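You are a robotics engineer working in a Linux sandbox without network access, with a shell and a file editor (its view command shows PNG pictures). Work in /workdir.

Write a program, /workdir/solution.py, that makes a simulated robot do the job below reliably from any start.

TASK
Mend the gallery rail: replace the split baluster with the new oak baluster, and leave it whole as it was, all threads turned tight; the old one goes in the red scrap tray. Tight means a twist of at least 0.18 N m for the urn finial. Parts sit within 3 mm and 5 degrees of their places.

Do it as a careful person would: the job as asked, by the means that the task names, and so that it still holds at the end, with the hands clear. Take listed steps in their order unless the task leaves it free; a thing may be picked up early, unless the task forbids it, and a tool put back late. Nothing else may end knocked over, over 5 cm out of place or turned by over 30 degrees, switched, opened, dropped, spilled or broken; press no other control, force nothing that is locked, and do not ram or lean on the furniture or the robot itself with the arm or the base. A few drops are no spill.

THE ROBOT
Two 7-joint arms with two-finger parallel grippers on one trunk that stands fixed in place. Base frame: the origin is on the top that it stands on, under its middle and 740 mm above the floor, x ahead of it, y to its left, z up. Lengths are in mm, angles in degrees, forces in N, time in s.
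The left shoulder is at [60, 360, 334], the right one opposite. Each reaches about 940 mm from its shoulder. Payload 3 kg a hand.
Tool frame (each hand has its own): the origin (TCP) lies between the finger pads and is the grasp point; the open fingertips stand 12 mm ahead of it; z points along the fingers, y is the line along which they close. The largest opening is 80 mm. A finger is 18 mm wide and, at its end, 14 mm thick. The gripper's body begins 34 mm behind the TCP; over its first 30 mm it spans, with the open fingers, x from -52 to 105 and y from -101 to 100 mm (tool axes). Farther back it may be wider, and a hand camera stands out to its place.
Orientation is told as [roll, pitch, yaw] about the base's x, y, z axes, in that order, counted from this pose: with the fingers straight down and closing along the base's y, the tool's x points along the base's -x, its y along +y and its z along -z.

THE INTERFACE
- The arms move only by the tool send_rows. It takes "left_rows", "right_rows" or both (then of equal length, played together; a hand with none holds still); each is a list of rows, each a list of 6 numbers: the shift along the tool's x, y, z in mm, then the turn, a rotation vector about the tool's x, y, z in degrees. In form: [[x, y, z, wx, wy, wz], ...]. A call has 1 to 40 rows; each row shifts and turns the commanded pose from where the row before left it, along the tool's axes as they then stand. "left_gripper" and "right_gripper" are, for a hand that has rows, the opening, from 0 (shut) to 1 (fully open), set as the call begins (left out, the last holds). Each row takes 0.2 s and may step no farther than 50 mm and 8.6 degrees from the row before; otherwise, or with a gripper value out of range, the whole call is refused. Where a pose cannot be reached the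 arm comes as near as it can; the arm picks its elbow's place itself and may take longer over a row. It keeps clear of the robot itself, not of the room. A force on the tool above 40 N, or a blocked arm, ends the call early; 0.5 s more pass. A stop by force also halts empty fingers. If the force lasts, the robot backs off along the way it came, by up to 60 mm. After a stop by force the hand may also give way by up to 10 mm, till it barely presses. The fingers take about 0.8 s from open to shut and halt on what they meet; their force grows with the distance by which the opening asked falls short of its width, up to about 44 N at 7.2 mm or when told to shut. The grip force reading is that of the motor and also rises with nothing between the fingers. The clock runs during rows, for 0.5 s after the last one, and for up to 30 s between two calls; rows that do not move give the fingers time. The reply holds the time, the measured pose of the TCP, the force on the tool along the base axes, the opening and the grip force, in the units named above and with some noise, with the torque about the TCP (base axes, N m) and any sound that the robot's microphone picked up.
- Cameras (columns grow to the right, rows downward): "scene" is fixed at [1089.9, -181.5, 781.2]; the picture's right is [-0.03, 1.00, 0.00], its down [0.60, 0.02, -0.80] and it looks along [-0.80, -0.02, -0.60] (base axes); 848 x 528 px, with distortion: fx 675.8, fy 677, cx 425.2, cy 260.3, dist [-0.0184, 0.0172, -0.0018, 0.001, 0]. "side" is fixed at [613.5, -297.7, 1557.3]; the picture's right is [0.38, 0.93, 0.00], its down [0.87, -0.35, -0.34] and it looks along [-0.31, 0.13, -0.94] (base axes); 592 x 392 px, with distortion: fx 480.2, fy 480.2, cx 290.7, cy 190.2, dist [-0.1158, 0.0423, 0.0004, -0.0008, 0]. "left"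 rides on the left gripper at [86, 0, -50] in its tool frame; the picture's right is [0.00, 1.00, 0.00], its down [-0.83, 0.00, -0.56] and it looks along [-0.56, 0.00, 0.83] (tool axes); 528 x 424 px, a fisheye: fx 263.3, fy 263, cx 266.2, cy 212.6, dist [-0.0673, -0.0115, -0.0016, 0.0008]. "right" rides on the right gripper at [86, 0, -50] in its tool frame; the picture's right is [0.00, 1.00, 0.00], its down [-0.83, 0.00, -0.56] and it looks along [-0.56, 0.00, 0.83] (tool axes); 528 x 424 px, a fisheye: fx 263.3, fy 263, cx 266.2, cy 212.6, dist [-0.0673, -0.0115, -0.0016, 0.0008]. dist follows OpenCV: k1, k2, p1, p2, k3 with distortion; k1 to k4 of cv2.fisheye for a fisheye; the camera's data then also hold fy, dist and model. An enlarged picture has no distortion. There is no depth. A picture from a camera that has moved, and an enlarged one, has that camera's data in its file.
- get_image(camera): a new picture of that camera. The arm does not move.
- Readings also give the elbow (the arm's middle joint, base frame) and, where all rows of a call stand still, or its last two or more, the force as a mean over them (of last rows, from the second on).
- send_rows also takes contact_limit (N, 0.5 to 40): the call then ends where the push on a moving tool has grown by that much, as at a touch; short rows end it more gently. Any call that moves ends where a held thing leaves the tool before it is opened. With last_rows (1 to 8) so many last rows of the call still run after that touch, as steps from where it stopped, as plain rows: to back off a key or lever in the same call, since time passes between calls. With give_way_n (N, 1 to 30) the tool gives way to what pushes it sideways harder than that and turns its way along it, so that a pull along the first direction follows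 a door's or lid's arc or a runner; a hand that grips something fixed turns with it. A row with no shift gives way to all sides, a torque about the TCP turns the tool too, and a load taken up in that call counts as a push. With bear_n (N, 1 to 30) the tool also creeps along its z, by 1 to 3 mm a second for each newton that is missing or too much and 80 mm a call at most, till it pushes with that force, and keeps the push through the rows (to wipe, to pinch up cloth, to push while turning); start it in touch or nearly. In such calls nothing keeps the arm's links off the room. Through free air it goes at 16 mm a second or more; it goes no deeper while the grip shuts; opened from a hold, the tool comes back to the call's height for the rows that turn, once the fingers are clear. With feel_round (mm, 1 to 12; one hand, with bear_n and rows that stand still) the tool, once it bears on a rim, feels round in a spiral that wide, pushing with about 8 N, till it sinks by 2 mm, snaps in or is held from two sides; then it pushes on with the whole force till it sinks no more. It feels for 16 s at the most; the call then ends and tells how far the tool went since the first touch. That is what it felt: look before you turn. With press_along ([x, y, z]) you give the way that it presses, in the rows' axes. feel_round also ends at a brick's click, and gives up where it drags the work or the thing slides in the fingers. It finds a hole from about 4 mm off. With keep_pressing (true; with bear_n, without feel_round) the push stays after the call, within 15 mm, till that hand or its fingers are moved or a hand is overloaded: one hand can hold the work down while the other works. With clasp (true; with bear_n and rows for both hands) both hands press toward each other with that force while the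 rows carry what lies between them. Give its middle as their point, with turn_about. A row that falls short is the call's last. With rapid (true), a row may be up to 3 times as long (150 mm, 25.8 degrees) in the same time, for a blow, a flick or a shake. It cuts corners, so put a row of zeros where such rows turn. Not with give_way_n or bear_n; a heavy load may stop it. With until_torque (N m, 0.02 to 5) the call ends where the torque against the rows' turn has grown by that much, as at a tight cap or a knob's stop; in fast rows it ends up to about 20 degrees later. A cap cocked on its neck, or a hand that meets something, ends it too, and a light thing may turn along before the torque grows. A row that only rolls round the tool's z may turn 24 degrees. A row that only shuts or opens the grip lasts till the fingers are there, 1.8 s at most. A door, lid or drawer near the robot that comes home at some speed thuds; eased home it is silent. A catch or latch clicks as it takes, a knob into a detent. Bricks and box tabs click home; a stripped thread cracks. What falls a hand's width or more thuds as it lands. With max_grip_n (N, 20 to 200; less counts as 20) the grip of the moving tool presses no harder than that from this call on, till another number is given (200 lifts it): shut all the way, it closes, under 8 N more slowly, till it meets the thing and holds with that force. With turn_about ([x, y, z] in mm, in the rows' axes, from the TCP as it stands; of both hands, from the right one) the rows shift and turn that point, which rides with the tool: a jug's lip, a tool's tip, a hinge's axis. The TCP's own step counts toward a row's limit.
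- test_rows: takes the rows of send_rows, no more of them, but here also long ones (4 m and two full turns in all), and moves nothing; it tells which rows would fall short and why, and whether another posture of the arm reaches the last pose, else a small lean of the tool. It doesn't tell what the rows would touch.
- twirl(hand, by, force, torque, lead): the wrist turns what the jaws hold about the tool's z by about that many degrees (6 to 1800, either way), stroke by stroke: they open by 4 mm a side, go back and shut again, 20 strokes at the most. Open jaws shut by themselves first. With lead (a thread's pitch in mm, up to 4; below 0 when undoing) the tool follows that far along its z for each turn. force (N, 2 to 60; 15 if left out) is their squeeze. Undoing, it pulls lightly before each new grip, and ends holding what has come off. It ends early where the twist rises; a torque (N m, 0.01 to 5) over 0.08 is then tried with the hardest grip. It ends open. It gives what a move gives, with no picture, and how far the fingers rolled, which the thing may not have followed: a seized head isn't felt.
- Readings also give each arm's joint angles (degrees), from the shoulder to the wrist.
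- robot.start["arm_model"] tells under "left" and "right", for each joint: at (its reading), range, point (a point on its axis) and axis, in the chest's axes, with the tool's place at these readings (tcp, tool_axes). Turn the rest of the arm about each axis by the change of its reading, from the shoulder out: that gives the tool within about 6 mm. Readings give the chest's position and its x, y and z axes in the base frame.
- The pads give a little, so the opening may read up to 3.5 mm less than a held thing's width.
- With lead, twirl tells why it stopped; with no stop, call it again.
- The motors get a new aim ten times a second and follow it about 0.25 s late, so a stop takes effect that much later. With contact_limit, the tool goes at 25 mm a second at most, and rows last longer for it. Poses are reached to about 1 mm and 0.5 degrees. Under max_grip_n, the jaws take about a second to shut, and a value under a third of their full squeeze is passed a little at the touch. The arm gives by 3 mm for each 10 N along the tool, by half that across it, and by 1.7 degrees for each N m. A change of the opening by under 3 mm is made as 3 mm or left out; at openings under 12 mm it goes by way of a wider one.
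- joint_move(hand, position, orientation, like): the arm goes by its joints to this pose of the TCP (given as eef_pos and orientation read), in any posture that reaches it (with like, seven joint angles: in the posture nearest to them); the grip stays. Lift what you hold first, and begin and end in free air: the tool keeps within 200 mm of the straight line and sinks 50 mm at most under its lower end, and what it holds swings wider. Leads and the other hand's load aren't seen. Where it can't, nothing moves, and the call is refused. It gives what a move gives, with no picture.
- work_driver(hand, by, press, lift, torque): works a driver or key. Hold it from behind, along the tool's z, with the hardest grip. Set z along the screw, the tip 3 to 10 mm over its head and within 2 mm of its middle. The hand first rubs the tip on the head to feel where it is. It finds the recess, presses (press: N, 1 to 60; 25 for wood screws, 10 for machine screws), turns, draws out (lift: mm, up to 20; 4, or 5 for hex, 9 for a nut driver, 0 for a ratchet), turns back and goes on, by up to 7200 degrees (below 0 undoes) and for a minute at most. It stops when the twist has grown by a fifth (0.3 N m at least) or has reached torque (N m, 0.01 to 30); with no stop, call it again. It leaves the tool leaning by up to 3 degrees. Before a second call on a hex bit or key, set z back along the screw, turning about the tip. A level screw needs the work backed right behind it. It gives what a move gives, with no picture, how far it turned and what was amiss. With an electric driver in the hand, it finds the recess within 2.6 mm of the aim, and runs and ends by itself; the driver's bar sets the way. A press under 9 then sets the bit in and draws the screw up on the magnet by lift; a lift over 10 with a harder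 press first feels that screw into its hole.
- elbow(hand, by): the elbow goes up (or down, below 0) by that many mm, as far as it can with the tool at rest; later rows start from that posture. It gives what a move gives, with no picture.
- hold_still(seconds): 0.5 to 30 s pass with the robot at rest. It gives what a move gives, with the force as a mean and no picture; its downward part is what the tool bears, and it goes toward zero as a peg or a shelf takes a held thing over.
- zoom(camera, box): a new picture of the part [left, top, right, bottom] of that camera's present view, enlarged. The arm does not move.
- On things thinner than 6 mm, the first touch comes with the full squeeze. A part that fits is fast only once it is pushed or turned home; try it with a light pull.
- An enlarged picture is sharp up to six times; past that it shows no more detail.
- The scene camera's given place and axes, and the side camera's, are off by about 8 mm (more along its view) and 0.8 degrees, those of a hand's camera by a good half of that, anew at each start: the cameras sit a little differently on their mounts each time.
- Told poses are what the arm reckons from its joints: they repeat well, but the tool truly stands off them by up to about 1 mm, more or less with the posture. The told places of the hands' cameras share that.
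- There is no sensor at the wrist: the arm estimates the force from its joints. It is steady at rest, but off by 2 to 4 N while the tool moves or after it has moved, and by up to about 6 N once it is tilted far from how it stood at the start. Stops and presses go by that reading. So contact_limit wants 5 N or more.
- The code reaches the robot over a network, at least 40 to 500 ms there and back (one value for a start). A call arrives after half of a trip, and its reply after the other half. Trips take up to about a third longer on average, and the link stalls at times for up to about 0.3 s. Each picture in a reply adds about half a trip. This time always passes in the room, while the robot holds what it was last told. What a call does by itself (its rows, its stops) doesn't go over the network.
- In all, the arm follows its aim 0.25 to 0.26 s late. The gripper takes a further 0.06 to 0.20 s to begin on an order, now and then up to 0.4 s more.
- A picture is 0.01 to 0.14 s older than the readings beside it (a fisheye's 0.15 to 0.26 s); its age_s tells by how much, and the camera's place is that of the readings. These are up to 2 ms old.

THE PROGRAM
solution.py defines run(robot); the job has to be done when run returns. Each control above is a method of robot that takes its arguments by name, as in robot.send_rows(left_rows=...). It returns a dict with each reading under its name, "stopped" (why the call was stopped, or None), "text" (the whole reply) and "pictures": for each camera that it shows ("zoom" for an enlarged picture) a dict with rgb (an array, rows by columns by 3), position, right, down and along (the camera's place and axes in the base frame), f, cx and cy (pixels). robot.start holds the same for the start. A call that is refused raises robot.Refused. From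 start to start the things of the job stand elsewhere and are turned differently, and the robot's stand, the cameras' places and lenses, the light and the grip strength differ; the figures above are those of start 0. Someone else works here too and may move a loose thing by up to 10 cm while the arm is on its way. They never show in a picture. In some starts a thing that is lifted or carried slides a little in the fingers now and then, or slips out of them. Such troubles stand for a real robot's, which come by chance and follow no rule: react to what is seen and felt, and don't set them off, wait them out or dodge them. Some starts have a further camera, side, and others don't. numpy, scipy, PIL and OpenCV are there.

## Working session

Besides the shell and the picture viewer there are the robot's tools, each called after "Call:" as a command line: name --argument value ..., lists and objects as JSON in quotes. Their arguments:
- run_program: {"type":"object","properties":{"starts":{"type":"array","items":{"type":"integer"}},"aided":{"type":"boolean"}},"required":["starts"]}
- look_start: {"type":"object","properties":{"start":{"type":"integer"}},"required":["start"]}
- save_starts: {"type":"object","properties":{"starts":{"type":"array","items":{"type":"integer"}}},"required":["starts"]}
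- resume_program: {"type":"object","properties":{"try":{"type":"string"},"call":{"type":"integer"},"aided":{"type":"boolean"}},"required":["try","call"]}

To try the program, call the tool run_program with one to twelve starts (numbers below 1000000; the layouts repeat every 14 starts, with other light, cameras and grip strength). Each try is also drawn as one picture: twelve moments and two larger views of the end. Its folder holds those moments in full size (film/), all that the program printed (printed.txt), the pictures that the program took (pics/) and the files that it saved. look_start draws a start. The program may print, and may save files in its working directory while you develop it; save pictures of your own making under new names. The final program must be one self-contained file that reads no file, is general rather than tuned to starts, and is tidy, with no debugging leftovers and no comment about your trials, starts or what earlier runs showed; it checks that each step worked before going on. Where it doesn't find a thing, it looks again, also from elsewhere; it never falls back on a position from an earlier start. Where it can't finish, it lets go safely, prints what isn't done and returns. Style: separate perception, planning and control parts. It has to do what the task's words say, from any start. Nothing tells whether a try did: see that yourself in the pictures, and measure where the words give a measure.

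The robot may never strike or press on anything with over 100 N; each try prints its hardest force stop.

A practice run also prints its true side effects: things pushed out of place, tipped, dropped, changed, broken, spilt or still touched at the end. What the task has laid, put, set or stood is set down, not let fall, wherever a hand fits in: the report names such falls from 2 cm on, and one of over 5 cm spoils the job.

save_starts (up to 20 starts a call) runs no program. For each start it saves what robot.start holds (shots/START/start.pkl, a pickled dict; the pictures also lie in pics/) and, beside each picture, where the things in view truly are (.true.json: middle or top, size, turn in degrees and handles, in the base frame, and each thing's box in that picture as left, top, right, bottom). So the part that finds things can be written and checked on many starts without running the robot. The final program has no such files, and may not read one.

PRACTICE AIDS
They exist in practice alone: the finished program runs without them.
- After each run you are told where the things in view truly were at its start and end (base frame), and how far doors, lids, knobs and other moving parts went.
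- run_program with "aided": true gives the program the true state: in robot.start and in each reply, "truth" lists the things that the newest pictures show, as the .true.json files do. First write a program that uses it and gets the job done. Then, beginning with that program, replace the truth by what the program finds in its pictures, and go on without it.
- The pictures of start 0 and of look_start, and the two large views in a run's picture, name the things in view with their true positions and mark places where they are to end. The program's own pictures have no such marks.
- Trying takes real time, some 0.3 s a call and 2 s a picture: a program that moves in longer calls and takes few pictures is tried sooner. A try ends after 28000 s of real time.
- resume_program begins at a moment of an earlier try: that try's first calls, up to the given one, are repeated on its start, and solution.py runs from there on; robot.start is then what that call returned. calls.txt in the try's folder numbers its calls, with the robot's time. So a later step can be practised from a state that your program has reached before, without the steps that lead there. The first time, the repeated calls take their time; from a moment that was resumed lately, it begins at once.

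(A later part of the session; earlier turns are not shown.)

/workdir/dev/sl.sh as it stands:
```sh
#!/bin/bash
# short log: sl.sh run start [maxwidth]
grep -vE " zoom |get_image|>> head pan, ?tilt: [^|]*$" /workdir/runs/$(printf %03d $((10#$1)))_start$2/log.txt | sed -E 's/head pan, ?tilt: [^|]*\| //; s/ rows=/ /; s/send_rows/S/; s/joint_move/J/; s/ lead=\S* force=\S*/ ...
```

Call:
resume_program --try "026_start27" --call 399 --aided true

```text
start 27: the program ran to its end; ended at 2738 s after 1096 calls; force stops 0; side effects: gallery finial0 on the floor; picture: runs/029_start27/film.png
truly, at the start (base frame, mm): gallery base rail middle [151.0, -89.0, 95.0], turned 43.0 degrees; oak baluster middle [69.0, -165.0, 90.0], turned 43.0 degrees; oak baluster middle [110.0, -127.0, 90.0], turned 43.0 degrees; oak baluster middle [151.0, -89.0, 90.0], turned 43.0 degrees; oak baluster middle [372.0, -55.0, 11.0], turned 83.0 degrees; oak baluster middle [232.0, -12.0, 90.0], turned 43.0 degrees; mortised sub rail middle [151.0, -89.0, 157.0], turned 43.0 degrees; molded top rail middle [151.0, -89.0, 173.0], turned 43.0 degrees; urn finial middle [28.0, -204.0, 209.0], turned 43.0 degrees; urn finial middle [273.0, 26.0, 209.0], turned 43.0 degrees; split baluster middle [191.0, -50.0, 90.0], turned 43.0 degrees; red scrap tray top [417.0, 106.0, 4.0], turned 45.0 degrees
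truly, at the end (base frame, mm): gallery base rail middle [147.0, -80.0, 95.0], turned 41.0 degrees; oak baluster middle [63.0, -154.0, 90.0], turned 41.0 degrees; oak baluster middle [105.0, -117.0, 90.0], turned 41.0 degrees; oak baluster middle [147.0, -80.0, 90.0], turned 41.0 degrees; oak baluster middle [189.0, -43.0, 90.0], turned -139.0 degrees; oak baluster middle [231.0, -6.0, 90.0], turned 41.0 degrees; mortised sub rail middle [147.0, -80.0, 157.0], turned 41.0 degrees; molded top rail middle [147.0, -80.0, 173.0], turned 41.0 degrees; urn finial middle [-220.0, -128.0, -722.0], turned 88.0 degrees; urn finial middle [273.0, 31.0, 209.0], turned 96.0 degrees; split baluster middle [417.0, 105.0, 15.0], turned -135.0 degrees; red scrap tray top [417.0, 106.0, 4.0], turned 45.0 degrees
truly, parts that move: air compressor safety valve ring slides from 0 (shut) to 8 (open) mm: -0 at the start, -0 to -0 on the way, -0 at the end; air press platen slides from 0 (shut) to 100 (open) mm: 0 at the start, 0 to 0 on the way, 0 at the end
state /workdir/runs/026_start27/state_0399* 0.6009999999999004
Step: scrap the split baluster
Step: fit the new baluster
Step: fit the sub rail
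Step: fit the top rail
Step: fit the finial
Setback: the finial is not where it was
Step: find the finial
Step: tighten the finial
Setback: the finial is not where it was
Step: find the finial
Step: tighten the finial
Step: fit the finial
Step: check the result
Step: take off the finial
Setback: the gallery base is not where it was
Step: find the gallery base
Step: take off the finial
Setback: the left arm was stopped: stopped (left hand): the held thing left the tool; the commanded pose is now the measured one
Step: find the finial
Setback: the finial was not found
Step: find the finial
Setback: the finial was not found
Not done. Still to do, first of all: find the finial
```

```bash
cd /workdir; dev/sl.sh 29 27 190 > /tmp/l.txt; grep -n "Step\|TROUBLE\|heard" /tmp/l.txt | cut -c1-120 | sed -n 5,40p; grep -n "twirl\|until_t" /tmp/l.txt | awk '{print $1,$3,$4,$5}' | sed -n '1,3p;$p'; n=$(grep -n "TROUBLE the finial is not where" /tmp/l.txt | head -1 | cut -d: -f1); sed -n "$((n-22)),$((n+1))p" /tmp/l.txt
```

```text
243:### 475s cpu=26 Step: fit the finial
448: TROUBLE the finial is not where it was
451:### 799s cpu=36 Step: find the finial
464:### 805s cpu=38 Step: tighten the finial
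522: TROUBLE the finial is not where it was
525:### 839s cpu=44 Step: find the finial
540:### 844s cpu=46 Step: tighten the finial
600:### 881s cpu=51 Step: fit the finial
720:### 1000s cpu=61 Step: check the result
744:### 1010s cpu=65 Step: take off the finial
753: TROUBLE the gallery base is not where it was
756:### 1046s cpu=93 Step: find the gallery base
792:### 1065s cpu=100 Step: take off the finial
872: >> heard: thud | stopped (left hand): the held thing left the tool
873: TROUBLE the left arm was stopped: stopped (left hand): the held thing left the tool
876: >> heard: thud,thud,thud
878:### 1172s cpu=126 Step: find the finial
1122: TROUBLE the finial was not found
1125:### 1317s cpu=187 Step: find the finial
1384: TROUBLE the finial was not found
296:#656 twirl l by=72.0
300:#659 twirl l by=72.0
304:#662 twirl l by=72.0
701:#989 twirl l by=150.0
#756 787s S l 1:[0,0,0,0,0,0] p=[28.6,-204.7,212.1] o=[0,-0.1,-50.8] F=[-2.5,-1.5,-0.2] M=[-0.25,-0.37,0.04] w=34.2/23.7
#757 788s S l 1:[0,0,0,0,0,2] p=[28.7,-205,212.1] o=[0,0,-52.6] F=[-1.1,0.5,-0.6] M=[-0.28,-0.17,0.35] w=34.2/23.3
#758 788s S l 1:[0,0,0,0,0,0] p=[28.7,-205.1,212.1] o=[0,0,-52.9] F=[-2,-1,-0.6] M=[-0.36,-0.26,0.07] w=34.0/23.2
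#759 789s S l 1:[0,0,0,0,0,2] p=[28,-204.8,211.9] o=[0,0,-54.6] F=[-2.5,-2.2,-0.4] M=[-0.14,-0.28,0.3] w=34.0/22.8
#760 789s S l 1:[0,0,0,0,0,0] p=[28.1,-205,211.9] o=[-0.1,0,-55] F=[-4.3,-0.6,-0.5] M=[-0.35,-0.01,0.03] w=34.0/22.7
#761 790s S l 1:[0,0,0,0,0,2] p=[28.1,-205.1,211.9] o=[-0.2,0,-56.9] F=[-2.6,0.3,-0.2] M=[-0.29,-0.06,0.21] w=33.9/22.6
#762 791s S l 1:[0,0,0,0,0,0] p=[28,-205.1,211.9] o=[-0.2,0,-57.1] F=[-1.8,1.3,0.8] M=[-0.05,-0.34,0.14] w=33.9/22.7
#763 792s S l 1:[0,0,0,0,0,2] p=[27.8,-205,211.9] o=[-0.2,-0.1,-58.8] F=[-4.2,0.4,-0.4] M=[-0.16,-0.27,0.42] w=33.9/22.2
#764 793s S l 1:[0,0,0,0,0,0] p=[28,-205,211.9] o=[-0.2,-0.1,-59] F=[-3,1.7,0.3] M=[-0.24,-0.13,0.45] w=33.9/22.1
#765 794s S l 1:[0,0,0,0,0,2] p=[27.9,-204.7,211.9] o=[-0.3,-0.1,-60.5] F=[-4.1,-1.2,0] M=[-0.11,-0.39,0.41] w=33.9/22.5
#766 794s S l 1:[0,0,0,0,0,0] p=[28.1,-204.5,211.9] o=[-0.3,-0.1,-60.7] F=[-4.4,-1.7,-0.4] M=[-0.19,-0.29,0.13] w=33.9/22.5
#767 795s S l 1:[0,0,0,0,0,2] p=[28.3,-204.9,211.8] o=[-0.3,-0.1,-62.3] F=[-3.2,0.7,0] M=[-0.28,-0.26,0.43] w=33.9/22.8
#768 795s S l 1:[0,0,0,0,0,0] p=[28.2,-204.9,211.8] o=[-0.4,-0.1,-62.7] F=[-2.4,-0.1,0] M=[-0.46,-0.07,0.23] w=33.9/22.5
#769 796s S l 1:[0,0,0,0,0,2] p=[27.9,-204.7,211.8] o=[-0.3,0.1,-64.4] F=[-2.2,1.4,-0.1] M=[-0.23,-0.35,0.42] w=34.0/22.5
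#770 796s S l 1:[0,0,0,0,0,0] p=[27.9,-204.8,211.8] o=[-0.3,0.1,-64.6] F=[-1.8,2.3,1.2] M=[-0.13,-0.47,0.3] w=33.9/22.1
#771 797s S l 1:[0,0,0,0,0,2] p=[28,-204.7,211.8] o=[-0.3,0,-66.5] F=[-4,-0.8,-0.6] M=[-0.24,-0.45,0.33] w=33.9/22.1
#772 797s S l 1:[0,0,0,0,0,0] p=[28,-204.6,211.8] o=[-0.3,0,-66.7] F=[-3.4,-0.8,-0.5] M=[-0.41,-0.2,0.35] w=33.9/22.8
#773 798s S l 1:[0,0,0,0,0,0] gripper=0.7 p=[29.1,-204.7,211.6] o=[-0.3,0,-67.2] F=[-0.9,1.2,-0.3] M=[-0.33,-0.35,0.09] w=55.9/0.0
#774 798s S l 8:[0.5,0.5,-36.4,0,0,10] cl=15 p=[29.7,-203.4,248.5] o=[-0.3,-0.2,-76.8] F=[-0.9,1.4,0] M=[-0.14,-0.21,-0.18] w=55.9/0.1
#775 799s S l 1:[0,0,0,0,0,0] p=[29.5,-203.4,248.3] o=[-0.3,-0.1,-76.8] F=[-1,1.3,0] M=[-0.13,-0.22,-0.18] w=55.9/0.1
 TRUTH galleryb[149,-84,95]/42/0 oakbalus[66,-159,90]/42/0 oakbalus[107,-121,90]/42/0 oakbalus[149,-84,90]/42/0 oakbalus[190,-46,90]/-138/0 oakbalus[232,-8,90]/42/0 mortised[148,-84,157]/42/
 fit67 confirm d=[ 1.85 -2.15 0.01 -0. 0. 0.01] at=[ 27.47 -207.12 181.51] yaw=43.39 m=0.20 n=243
 TROUBLE the finial is not where it was
### 799s cpu=36 Setback: the finial is not where it was
```

```bash
cd /workdir; sed -n '285,297p;405,424p' /tmp/l.txt | cut -c1-175; echo ...; sed -n '456,463p;472,480p;519,522p;532,539p' /tmp/l.txt | cut -c1-175; echo ...; grep -n "TRUTH" runs/029_start27/log.txt | grep -oE "^[0-9]+|galleryb\S*|urnfinia\S*" | paste -sd' ' | fold -w 200 | tail -7
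```

```text
 fit65 sight d=[ 0.29 -0.34 -0.28 -0. 0.02 0.08] at=[150.24 -88.01 -0.11] yaw=43.39 m=0.64 n=825
 fit66 stud_foot d=[ 0.06 0.28 -0. 0. 0. -0. ] at=[ 28.52 -204.31 181.51] yaw=43.39 m=0.61 n=83
#648 514s test_rows l 12:[0,0,33.9,0,0,-44]
#649 514s test_rows l 12:[0,0,33.9,0,0,44]
#650 515s S l 1:[-0.4,0.7,24.5,-0.1,-0,0.2] p=[28.4,-203.6,224.1] o=[-0.1,0,-77.2] F=[-1.1,1.7,0.1] M=[-0.33,-0.2,0.14] w=33.7/43.3
#651 516s S l 3:[-0.2,0.3,-0.1,-0.1,-0,-0.2] p=[29.5,-204,224.6] o=[0.2,0.2,-77.1] F=[-0.4,1.4,-0.6] M=[-0.29,-0.13,0.11] w=33.7/42.6
#652 516s S l 3:[0.2,-0.2,0.1,0.1,-0.1,-0.1] p=[29.1,-203.8,224.7] o=[0.1,0.1,-77.1] F=[-0.8,1.2,-0.8] M=[-0.26,-0.18,0.01] w=33.7/42.9
#653 519s S l 6:[0,0,11,0,0,0] cl=6 p=[28.2,-203.1,218] o=[0.3,0,-77] F=[-1.6,2.7,-0.4] M=[-0.36,-0.36,0.09] w=33.7/43.4
 >> stopped in row 5 (left hand): touch
#654 520s S l 2:[0,0,0,0,0,36] p=[29,-203.4,217.9] o=[0.2,-0.1,-112.9] F=[-1.1,1.9,0] M=[-0.29,-0.3,-0.06] w=33.7/43.0
#655 521s S l 5:[0,0,0,0,0,-72] gripper=0.6 p=[29.5,-203.9,218] o=[-0.2,-0.2,-40.2] F=[-3,0.7,0.1] M=[-0.17,-0.41,-0.19] w=47.7/0.1
#656 532s twirl l by=72.0 torque=0.3 p=[28.4,-203,217.8] o=[-0.2,-0.1,-53] F=[-1.6,1,-1.5] M=[-0.21,-0.11,0.03] w=51.9/0.1
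 >> fingers rolled: 72.0 | strokes: 2
 >> fingers rolled: 72.0 | strokes: 2
#738 767s S l 1:[0,0,0,0,0,-12.1] p=[25.2,-200.7,212.1] o=[-0.3,-0.2,-40.5] F=[-1.2,1,0.5] M=[-0.03,-0.39,-0.02] w=51.9/0.0
#739 768s S l 1:[-4.5,-0.6,-0.1,-0.3,0.2,0.2] p=[29.3,-204.7,211.8] o=[0.2,0.1,-40.7] F=[-2.3,2,0.4] M=[-0.21,-0.36,0.01] w=51.9/0.0
#740 774s twirl l by=72.0 torque=0.3 p=[26.1,-200.5,212] o=[0.1,0,-53] F=[-1.2,0.6,0] M=[-0.13,-0.37,-0.06] w=52.1/0.1
 >> fingers rolled: 72.0 | strokes: 2
#741 774s S l 1:[0,0,0,0,0,-12.1] p=[26,-200.5,211.9] o=[0.1,0,-41] F=[-2.5,0.5,0.1] M=[-0.03,-0.41,0.06] w=52.1/0.1
#742 775s S l 1:[-4.4,-1.3,-0.1,0.1,0,-0.1] p=[28.3,-203.9,211.4] o=[-0.3,-0.1,-41] F=[-1.4,1.8,0.4] M=[-0.23,-0.18,0.05] w=52.1/0.0
#743 781s twirl l by=72.0 torque=0.3 p=[26.5,-200.6,211.2] o=[-0.1,-0.1,-59.6] F=[-1.6,1.4,0.2] M=[-0.21,-0.36,-0.03] w=51.9/0.1
 >> fingers rolled: 41.0 | strokes: 2 | stopped: the twist at the wrist rose to the torque asked for
#744 781s S l 1:[0,0,0,0,0,-18.7] p=[25.8,-200.4,211.1] o=[-0.1,0,-40.5] F=[-0.7,1.5,0.8] M=[-0.08,-0.28,-0.05] w=51.9/0.0
#745 782s S l 1:[-4.4,-1.3,-0.9,-0.1,0,0.2] p=[29.1,-204.1,212.2] o=[-0.1,0,-40.8] F=[-2,1.8,0.3] M=[-0.13,-0.32,-0.02] w=51.9/0.0
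#746 782s S l 2:[0,0,0,0,0,0] max_grip_n=25 gripper=0.0 p=[29.4,-203.8,212.2] o=[-0.1,0,-40.9] F=[-0.5,5.7,0.6] M=[-0.39,-0.12,-0.05] w=34.2/23.6
#747 783s S l 1:[0,0,0,0,0,2] p=[29.6,-204.3,212.2] o=[-0.1,0.1,-42.4] F=[-0.2,5.8,2.4] M=[0.05,-0.37,0.29] w=34.2/23.6
#748 783s S l 1:[0,0,0,0,0,0] p=[29.5,-204.3,212.2] o=[0,0.1,-42.6] F=[0.5,6.5,2.3] M=[-0.11,-0.21,0.27] w=34.2/24.2
#749 784s S l 1:[0,0,0,0,0,2] p=[28.8,-203.9,212.2] o=[0,0,-44.3] F=[-0.5,1.8,0.3] M=[0.02,-0.09,0.27] w=34.3/23.9
#750 784s S l 1:[0,0,0,0,0,0] p=[28.9,-203.9,212.1] o=[0,0,-44.6] F=[-1.9,0.2,0.3] M=[-0.23,0.03,0.03] w=34.3/24.0
#751 785s S l 1:[0,0,0,0,0,2] p=[28.8,-204.1,212.1] o=[0,0,-46.2] F=[-1.4,1.4,-0.4] M=[-0.17,-0.14,0.34] w=34.3/23.8
#752 785s S l 1:[0,0,0,0,0,0] p=[28.8,-204.1,212.1] o=[0,0,-46.5] F=[-1.1,0.1,-0.4] M=[-0.39,0.09,0.13] w=34.3/24.3
#753 786s S l 1:[0,0,0,0,0,2] p=[29,-204.5,212.1] o=[0,0,-48.6] F=[-2.1,-0.3,-0.2] M=[-0.21,-0.23,0.37] w=34.3/23.7
#754 786s S l 1:[0,0,0,0,0,0] p=[28.9,-204.5,212.1] o=[0,0,-48.9] F=[-2.2,-0.1,-0.2] M=[-0.44,0,0.06] w=34.3/24.2
...
#781 802s S l 1:[0,0,0,0,0,0] p=[255.6,-200.8,322.7] o=[0.1,-24.9,133.4] F=[-1,0.2,-1.2] M=[0.16,-0.21,-0.01] w=55.9/0.1
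 fit68 sight d=[ 2.68 4.62 -0.45 -0.1 0.03 -1.23] at=[149.02 -82.81 -0.53] yaw=42.16 m=0.71 n=687
 fit69 sight d=[-0.76 0.15 0.63 -0.04 0.04 0. ] at=[148.36 -83.21 0.1 ] yaw=42.16 m=0.74 n=1359
 fit70 find_in_seat d=[-0.59 1.06 -0.37 -0.28 -0.04 -0.43] at=[ 23.07 -196.24 181.6 ] yaw=41.73 m=0.82 n=154
 fit71 find_in_seat d=[-0.52 1.08 -2.76 -0.32 -0.24 -0.49] at=[ 23.11 -196.18 181.55] yaw=41.67 m=0.82 n=153
 fit72 find_in_seat d=[-0.44 0.98 -5. -0.25 -0.2 -0.48] at=[ 23.24 -196.19 181.64] yaw=41.68 m=0.81 n=154
 fit73 find_in_seat d=[-0.52 0.93 -7.31 -0.31 -0.01 -0.1 ] at=[ 23.21 -196.29 181.66] yaw=42.06 m=0.81 n=157
=== SAVED 784 tighten-the-finial
 fit75 sight d=[-0.07 -0.5 0.53 -0.12 0.07 0.09] at=[148.88 -82.75 0.47] yaw=42.33 m=0.70 n=609
#794 814s S l 1:[1,0.1,24.6,-0.2,-0.1,-0.1] p=[24.9,-195.9,257] o=[-0.2,0.2,-107.9] F=[-1.3,0.7,-0.2] M=[-0.13,-0.24,0.08] w=55.9/0.1
#795 814s S l 1:[0,0,0,0,0,0] p=[25,-195.8,257.2] o=[-0.1,0.2,-107.8] F=[-1.3,0.9,-0.5] M=[-0.16,-0.24,0.08] w=55.9/0.0
 fit76 confirm d=[-0.57 -0.27 -0.04 -0.01 -0. -0.03] at=[ 24.39 -195.5 182.33] yaw=42.30 m=0.67 n=230
#797 815s S l 9:[0,0,45,0,0,0] cl=9 p=[24.6,-196,212] o=[-0.2,0.2,-107.8] F=[-1.2,0.7,-0.7] M=[-0.06,-0.09,0.09] w=55.9/0.1
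#798 815s test_rows l 24:[0,0,0,0,0,-92]
#799 816s test_rows l 6:[0,0,0,0,0,20]
#800 816s S l 5:[0,0,0,0,0,-84] p=[24.3,-196.4,212.1] o=[0.1,0.1,-23.5] F=[-1.4,0.9,0.2] M=[-0.2,-0.22,0.03] w=55.9/0.0
#801 821s twirl l by=96.0 torque=0.3 p=[24.2,-196.3,212.5] o=[0.9,0,-28.1] F=[-0.4,1,-0.1] M=[-0.1,-0.17,0.15] w=51.9/0.1
#839 838s S l 1:[0,0,0,0,0,0] p=[24.7,-196.1,256.9] o=[-0.3,0.3,-107.7] F=[-1.2,0.8,-0.4] M=[-0.12,-0.26,0.01] w=56.1/0.0
 TRUTH galleryb[148,-81,95]/41/0 oakbalus[64,-155,90]/42/0 oakbalus[106,-119,90]/42/0 oakbalus[148,-82,90]/42/0 oakbalus[189,-44,90]/-138/0 oakbalus[231,-7,90]/42/0 mortised[1
 fit77 confirm d=[-4.71 -2.78 -0.03 -0.01 -0. 0.03] at=[ 21.65 -191.51 182.34] yaw=42.36 m=0.67 n=234
 TROUBLE the finial is not where it was
#847 842s S l 1:[0,0,0,0,0,0] p=[252.5,-197,323.9] o=[-0.3,-24.9,132.5] F=[-1.1,-0.5,-0.2] M=[0.09,-0.14,-0.09] w=56.1/0.1
 fit78 sight d=[ 0.97 2.08 -1.1 0.07 -0.03 -0.95] at=[148.19 -80.55 -0.64] yaw=41.38 m=0.73 n=676
 fit79 sight d=[-0.67 0.37 0.68 0.1 0. 0.01] at=[147.45 -80.72 0.05] yaw=41.40 m=0.74 n=1352
 fit80 find_in_seat d=[-0.66 0.86 -0.33 -0.33 0.32 -0.2 ] at=[ 20.66 -192.21 181.55] yaw=41.20 m=0.80 n=159
 fit81 find_in_seat d=[-0.72 0.97 -2.73 -0.33 0.29 -0.13] at=[ 20.54 -192.17 181.49] yaw=41.27 m=0.80 n=159
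 fit82 find_in_seat d=[-0.7 0.99 -5.05 -0.28 0.28 -0.09] at=[ 20.55 -192.14 181.5 ] yaw=41.31 m=0.80 n=159
 fit83 find_in_seat d=[-0.71 0.97 -7.38 -0.29 0.29 0.06] at=[ 20.56 -192.17 181.5 ] yaw=41.45 m=0.80 n=158
=== SAVED 850 tighten-the-finial
...
12 galleryb[151,-89,95]/43/0 urnfinia[261,-230,28]/116/0 urnfinia[631,150,28]/148/0 33 44 47 55 74 128 141 164 175 188 238 251 268 279 337 350 379 390 417 432 498 urnfinia[261,-230,108]/116/0 518 urnf
inia[28,-204,246]/129/1 785 galleryb[149,-84,95]/42/0 urnfinia[25,-197,209]/97/0 920 galleryb[148,-81,95]/41/0 urnfinia[22,-193,209]/87/0 1061 galleryb[148,-80,95]/41/0 urnfinia[22,-191,209]/84/0 1107
 urnfinia[630,150,107]/149/0 1121 urnfinia[274,31,247]/130/1 1260 urnfinia[21,-191,209]/85/0 urnfinia[274,31,209]/96/0 1512 galleryb[147,-80,95]/41/0 urnfinia[22,-190,227]/86/0 urnfinia[273,31,209]/96
/0 1519 urnfinia[22,-190,247]/86/0 1545 urnfinia[-220,-128,-722]/88/90
```

```bash
cd /workdir; sed -n '594,599p;722,753p' /tmp/l.txt | cut -c1-170; echo ...;  sed -n '852,877p' /tmp/l.txt | cut -c1-190
```

```text
#904 880s S l 1:[-0.1,-0.1,-0.1,0.1,-0.2,-0.1] p=[22.2,-191.9,212.7] o=[0.1,-0.2,-108.3] F=[-0.8,1,-0.6] M=[-0.11,-0.2,0.1] w=55.9/0.0
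#905 881s S l 10:[0,0,-45.3,0,0,0] cl=15 p=[22.1,-191.7,258.3] o=[0.1,-0.2,-108.3] F=[0.2,1,-1.7] M=[-0.18,-0.15,-0.09] w=55.9/0.1
#906 881s S l 1:[0,0,0,0,0,0] p=[22.2,-191.7,258.1] o=[0.1,-0.2,-108.3] F=[0.1,1.1,-1.6] M=[-0.17,-0.16,-0.09] w=55.9/0.1
 TRUTH galleryb[148,-80,95]/41/0 oakbalus[63,-154,90]/41/0 oakbalus[106,-117,90]/41/0 oakbalus[148,-81,90]/41/0 oakbalus[190,-43,90]/-139/0 oakbalus[232,-7,90]/41/0 morti
 fit87 confirm d=[-2.23 -0.93 -0.06 -0.01 -0.01 0.01] at=[ 21.6 -189.5 182.63] yaw=41.59 m=0.65 n=229
=== SAVED 907 fit-the-finial
#1006 1003s J l p=[261.9,-106.5,311.5] o=[-12,-4.1,-140.5] F=[-1,0.1,-0.6] M=[-0.03,-0.19,-0.01] w=56.3/0.0 q=[46,1,19,119,7,71,-80] dq=0
#1007 1003s J l p=[248.2,-195.3,323.2] o=[-0.1,-25.3,130.9] F=[-0.5,0.7,-0.2] M=[0.03,-0.11,0.05] w=56.3/0.1 q=[54,24,18,86,2,94,-158] dq=2
#1008 1004s S l 1:[0,0,0,0,0,0] p=[248.4,-195.4,323.4] o=[-0.1,-25.2,131.1] F=[-0.5,0.7,-0.3] M=[0.03,-0.1,0.05] w=56.3/0.0
 fit99 sight d=[ 0.44 -1.57 0.58 0.02 -0.02 0.46] at=[148.45 -80.77 1.24] yaw=41.38 m=0.70 n=458
 fit100 sight d=[-0.73 -2.61 5.35 -0.03 -0.03 1.01] at=[149.64 -83.23 6.63] yaw=41.47 m=0.60 n=968
 fit101 inspect d=[-0.17 -0.05 4.4 -0.11 -0.06 0. ] at=[ 67.25 -156.17 29.83] yaw=39.02 m=0.46 n=148
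 fit102 inspect d=[-0.06 -0.01 4.44 0.03 -0.11 0. ] at=[ 108.47 -119.68 29.81] yaw=39.02 m=0.43 n=154
 fit103 inspect d=[ 0.05 -0.03 4.06 -0.1 -0.25 0. ] at=[149.74 -83.23 29.35] yaw=39.02 m=0.52 n=239
 fit104 inspect d=[ 0.12 -0.07 3.28 -0.5 0.07 -0. ] at=[232.16 -10.44 28.44] yaw=39.02 m=0.51 n=177
 fit105 inspect d=[-0.1 0.35 0.42 0.73 -1.59 0. ] at=[149.62 -83.11 153.71] yaw=39.01 m=0.66 n=347
 fit106 inspect d=[ 0.17 -0.46 0.97 1. -1.67 0. ] at=[150.39 -83.53 167.96] yaw=39.00 m=0.70 n=392
 fit107 inspect d=[ 0.04 -0.03 0.66 -0. -0.22 0. ] at=[ 26.52 -192.46 185.42] yaw=39.02 m=0.68 n=44
 fit108 inspect d=[ 0.44 -0.26 1.57 -0.54 -0.3 -0. ] at=[274. 25.96 185.99] yaw=39.02 m=0.52 n=81
 fit109 inspect d=[ 0.03 -0.08 4.03 -0.23 0.11 -0. ] at=[190.89 -46.78 29.27] yaw=136.14 m=0.52 n=162
#1012 1008s J l p=[385.7,-61.1,270.6] o=[-6.4,-10.7,178.7] F=[-1.6,-0.7,0.8] M=[0.06,-0.39,0.07] w=56.3/0.1 q=[36,8,15,116,2,68,-131] dq=0
#1013 1008s J l p=[439.6,129.2,218.2] o=[0,0.1,-134.8] F=[-0.7,0.7,0.3] M=[-0.07,-0.16,0.09] w=56.3/0.0 q=[20,-8,11,146,2,41,-105] dq=1
#1014 1008s S l 1:[0,0,0,0,0,0] p=[439.6,129.2,218.1] o=[-0.1,0.2,-135] F=[-0.5,0.7,0.2] M=[-0.09,-0.15,0.1] w=56.3/0.0
 fit110 sight d=[ 0.71 -0.63 -0.02 -0.01 -0. 0.04] at=[416.76 106.93 -0.35] yaw=135.08 m=0.80 n=319
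 fit111 sight d=[-0.54 0.65 -0.08 -0.06 -0. -0.03] at=[416.69 106.11 -0.43] yaw=135.05 m=0.82 n=721
 fit112 sight d=[ 0.27 0.6 -0. -0.01 0.01 0.15] at=[367.02 156.26 14.54] yaw=2.20 m=0.60 n=203
 fit113 sight d=[ 0.27 -0.99 0. -0.01 -0. -0.02] at=[366.53 155.38 14.53] yaw=-1.78 m=0.66 n=603
=== SAVED 1018 take-off-the-finial
### 1010s cpu=65 Step: take off the finial
 PLAN top rail right scores -0.9 1.4 to [260. 250. 9.] yaw 45 cpu 12
 PLAN finial left scores -0.6 5.4 to [ 290. -230. 28.] yaw 0 cpu 13
#1019 1043s J l p=[394.1,-18,234.5] o=[-2.8,4.2,-135] F=[-0.2,2.1,0.8] M=[-0.1,-0.02,0.05] w=56.3/0.1 q=[28,2,21,132,-6,50,-81] dq=9
#1020 1044s J l p=[254,-148,245.2] o=[-0.6,5.5,-120.2] F=[0.1,0.9,-0.4] M=[0.06,-0.03,-0.01] w=56.3/0.0 q=[24,10,47,122,-14,56,-41] dq=1
#1021 1044s J l p=[88.5,-227.3,323.8] o=[1.2,-2.3,-101.8] F=[-0.9,0.7,-0.1] M=[-0.09,-0.19,-0.06] w=56.3/0.0 q=[18,21,76,112,-24,62,2] dq=1
#1022 1045s J l p=[27.2,-192.1,282.8] o=[0,0,-77.2] F=[-0.8,-0.1,-0.2] M=[0.04,-0.16,-0.03] w=56.3/0.1 q=[22,14,75,121,-16,56,28] dq=1
#1023 1045s S l 1:[0,0,0,0,0,0] p=[27.1,-192.1,282.7] o=[-0.1,0.1,-77.4] F=[-1.6,0,-0.2] M=[0.02,-0.26,-0.02] w=56.3/0.0
 fit114 sight d=[-3.86 4.19 -0.87 -0.23 -0.06 1.25] at=[144.01 -82.81 5.75] yaw=40.30 m=0.27 n=543
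 TROUBLE the gallery base is not where it was
...
#1105 1161s S l 8:[0,0,0,0,0,-120] gripper=0.0 p=[21.2,-190.8,218] o=[0.2,0.1,-18.7] F=[-1.1,0.1,-0.5] M=[0.05,-0.03,-0.08] w=34.3/24.8
#1106 1161s S l 9:[0,0,0,0,0,120] gripper=0.6 p=[21,-190.5,217.3] o=[0.1,0.1,-138.9] F=[-0.8,1.6,0.3] M=[-0.21,-0.12,0.03] w=48.3/0.0
#1107 1163s S l 8:[0,0,0,0,0,-120] gripper=0.0 p=[21.3,-190.7,217.8] o=[0.2,0.1,-18.5] F=[-0.6,0.9,-0.7] M=[-0.1,-0.05,-0.02] w=34.3/25.1
#1108 1164s S l 6:[0,0,0,0,0,90] gripper=0.6 p=[20.8,-190.6,218] o=[0,-0.1,-109.2] F=[-1.1,0.9,-0.5] M=[-0.18,-0.08,0.03] w=48.3/0.0
#1109 1164s S l 3:[0,0.4,-0.2,0,0.1,-0.3] p=[22,-190.8,218] o=[-0.1,0.4,-108.4] F=[-0.3,-0.2,-0.5] M=[-0.06,-0.01,0.05] w=48.3/0.0
#1110 1164s S l 3:[-0.1,-0.2,-0.1,-0,-0.2,0.1] p=[21.1,-190.6,217.7] o=[0.1,-0.1,-108.5] F=[0,0,0.6] M=[0,-0.01,0.12] w=48.3/0.0
#1111 1165s S l 2:[0,0,0,0,0,0] max_grip_n=200 gripper=0.0 p=[21.2,-190.6,217.7] o=[0.1,-0.1,-108.5] F=[0,0,0.4] M=[0.01,-0.02,0.13] w=34.0/43.7
#1112 1166s S l 4:[0,-0,-11,0,0,0] cl=12 p=[21.1,-190.4,229.2] o=[0.1,-0.1,-108.5] F=[-0.3,1.1,-1.3] M=[-0.05,-0.05,-0.06] w=34.0/42.7
#1113 1166s S l 1:[0,0,0,0,0,0] p=[21.2,-190.4,229.1] o=[0.1,-0.1,-108.5] F=[-0.3,1.1,-1.3] M=[-0.06,-0.04,-0.05] w=34.0/43.4
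 TRUTH galleryb[147,-80,95]/41/0 oakbalus[147,-80,90]/41/0 oakbalus[231,-6,90]/41/0 mortised[147,-80,157]/41/0 moldedto[147,-80,173]/41/0 urnfinia[22,-190,227]/86/0 urnfinia[273,31,209]/96/0
 fit134 stays_down d=[-2.11 -0.47 -1.64 0.31 -0.21 -0.14] at=[146.26 -80.12 -0.46] yaw=41.28 m=0.73 n=196
#1115 1167s S l 5:[0,-0,-20.2,0,0,0] cl=15 p=[21.8,-190.2,248.9] o=[0.1,-0.1,-108.5] F=[-0.2,0.4,-1.5] M=[0,-0.04,-0.06] w=34.0/43.2
#1116 1168s S l 1:[0,0,0,0,0,0] p=[21.6,-190.2,248.8] o=[0.1,-0.1,-108.5] F=[-0.2,0.4,-1.5] M=[0,-0.03,-0.05] w=34.0/42.8
 TRUTH urnfinia[22,-190,247]/86/0
 fit135 sight d=[-0.14 -0.72 -0.3 0.22 0.51 0.05] at=[ 21.08 -189.89 219.2 ] yaw=41.45 m=0.66 n=280
 fit136 sight d=[ 0.48 0.24 -0.53 -0.08 -0.49 0.01] at=[ 21.42 -189.77 219.73] yaw=41.45 m=0.77 n=349
 HELD finial change [ 0.39 -0.29 -0.93 0.14 0.02 0.05] vs nominal [ 0.39 -0.29 -0.93 0.14 0.02 0.05] at [ 21.42 -189.77 219.73]
#1119 1171s J l p=[38.4,-190.2,245.4] o=[0.6,1.2,-80.1] F=[-0.1,1.4,0.3] M=[-0.28,-0.03,-0.01] w=34.0/43.4 q=[25,19,70,122,-23,55,28] dq=2
#1120 1171s J l p=[62.7,-189.5,247.5] o=[1.1,1.3,-72.3] F=[-0.6,0.3,0.1] M=[-0.25,-0.1,-0.06] w=34.0/42.6 q=[30,14,62,122,-16,54,29] dq=1
#1121 1172s J l p=[216.8,-162.3,273.2] o=[2.2,1.6,-44.6] F=[-1.1,0.3,0.4] M=[-0.12,-0.24,0.03] w=0.0/32.1 q=[37,6,37,121,-6,57,33] dq=1
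 >> heard: thud | stopped (left hand): the held thing left the tool
 TROUBLE the left arm was stopped: stopped (left hand): the held thing left the tool
### 1172s cpu=126 Setback: the left arm was stopped: stopped (left hand): the held thing left the tool
#1122 1172s S l 1:[0,0,0,0,0,0] gripper=0.6 p=[216.6,-162.4,273.2] o=[2.3,1.6,-44.6] F=[-1.1,0.3,0.4] M=[-0.12,-0.24,0.03] w=48.0/0.1
 >> heard: thud,thud,thud
=== SAVED 1122 find-the-finial
```

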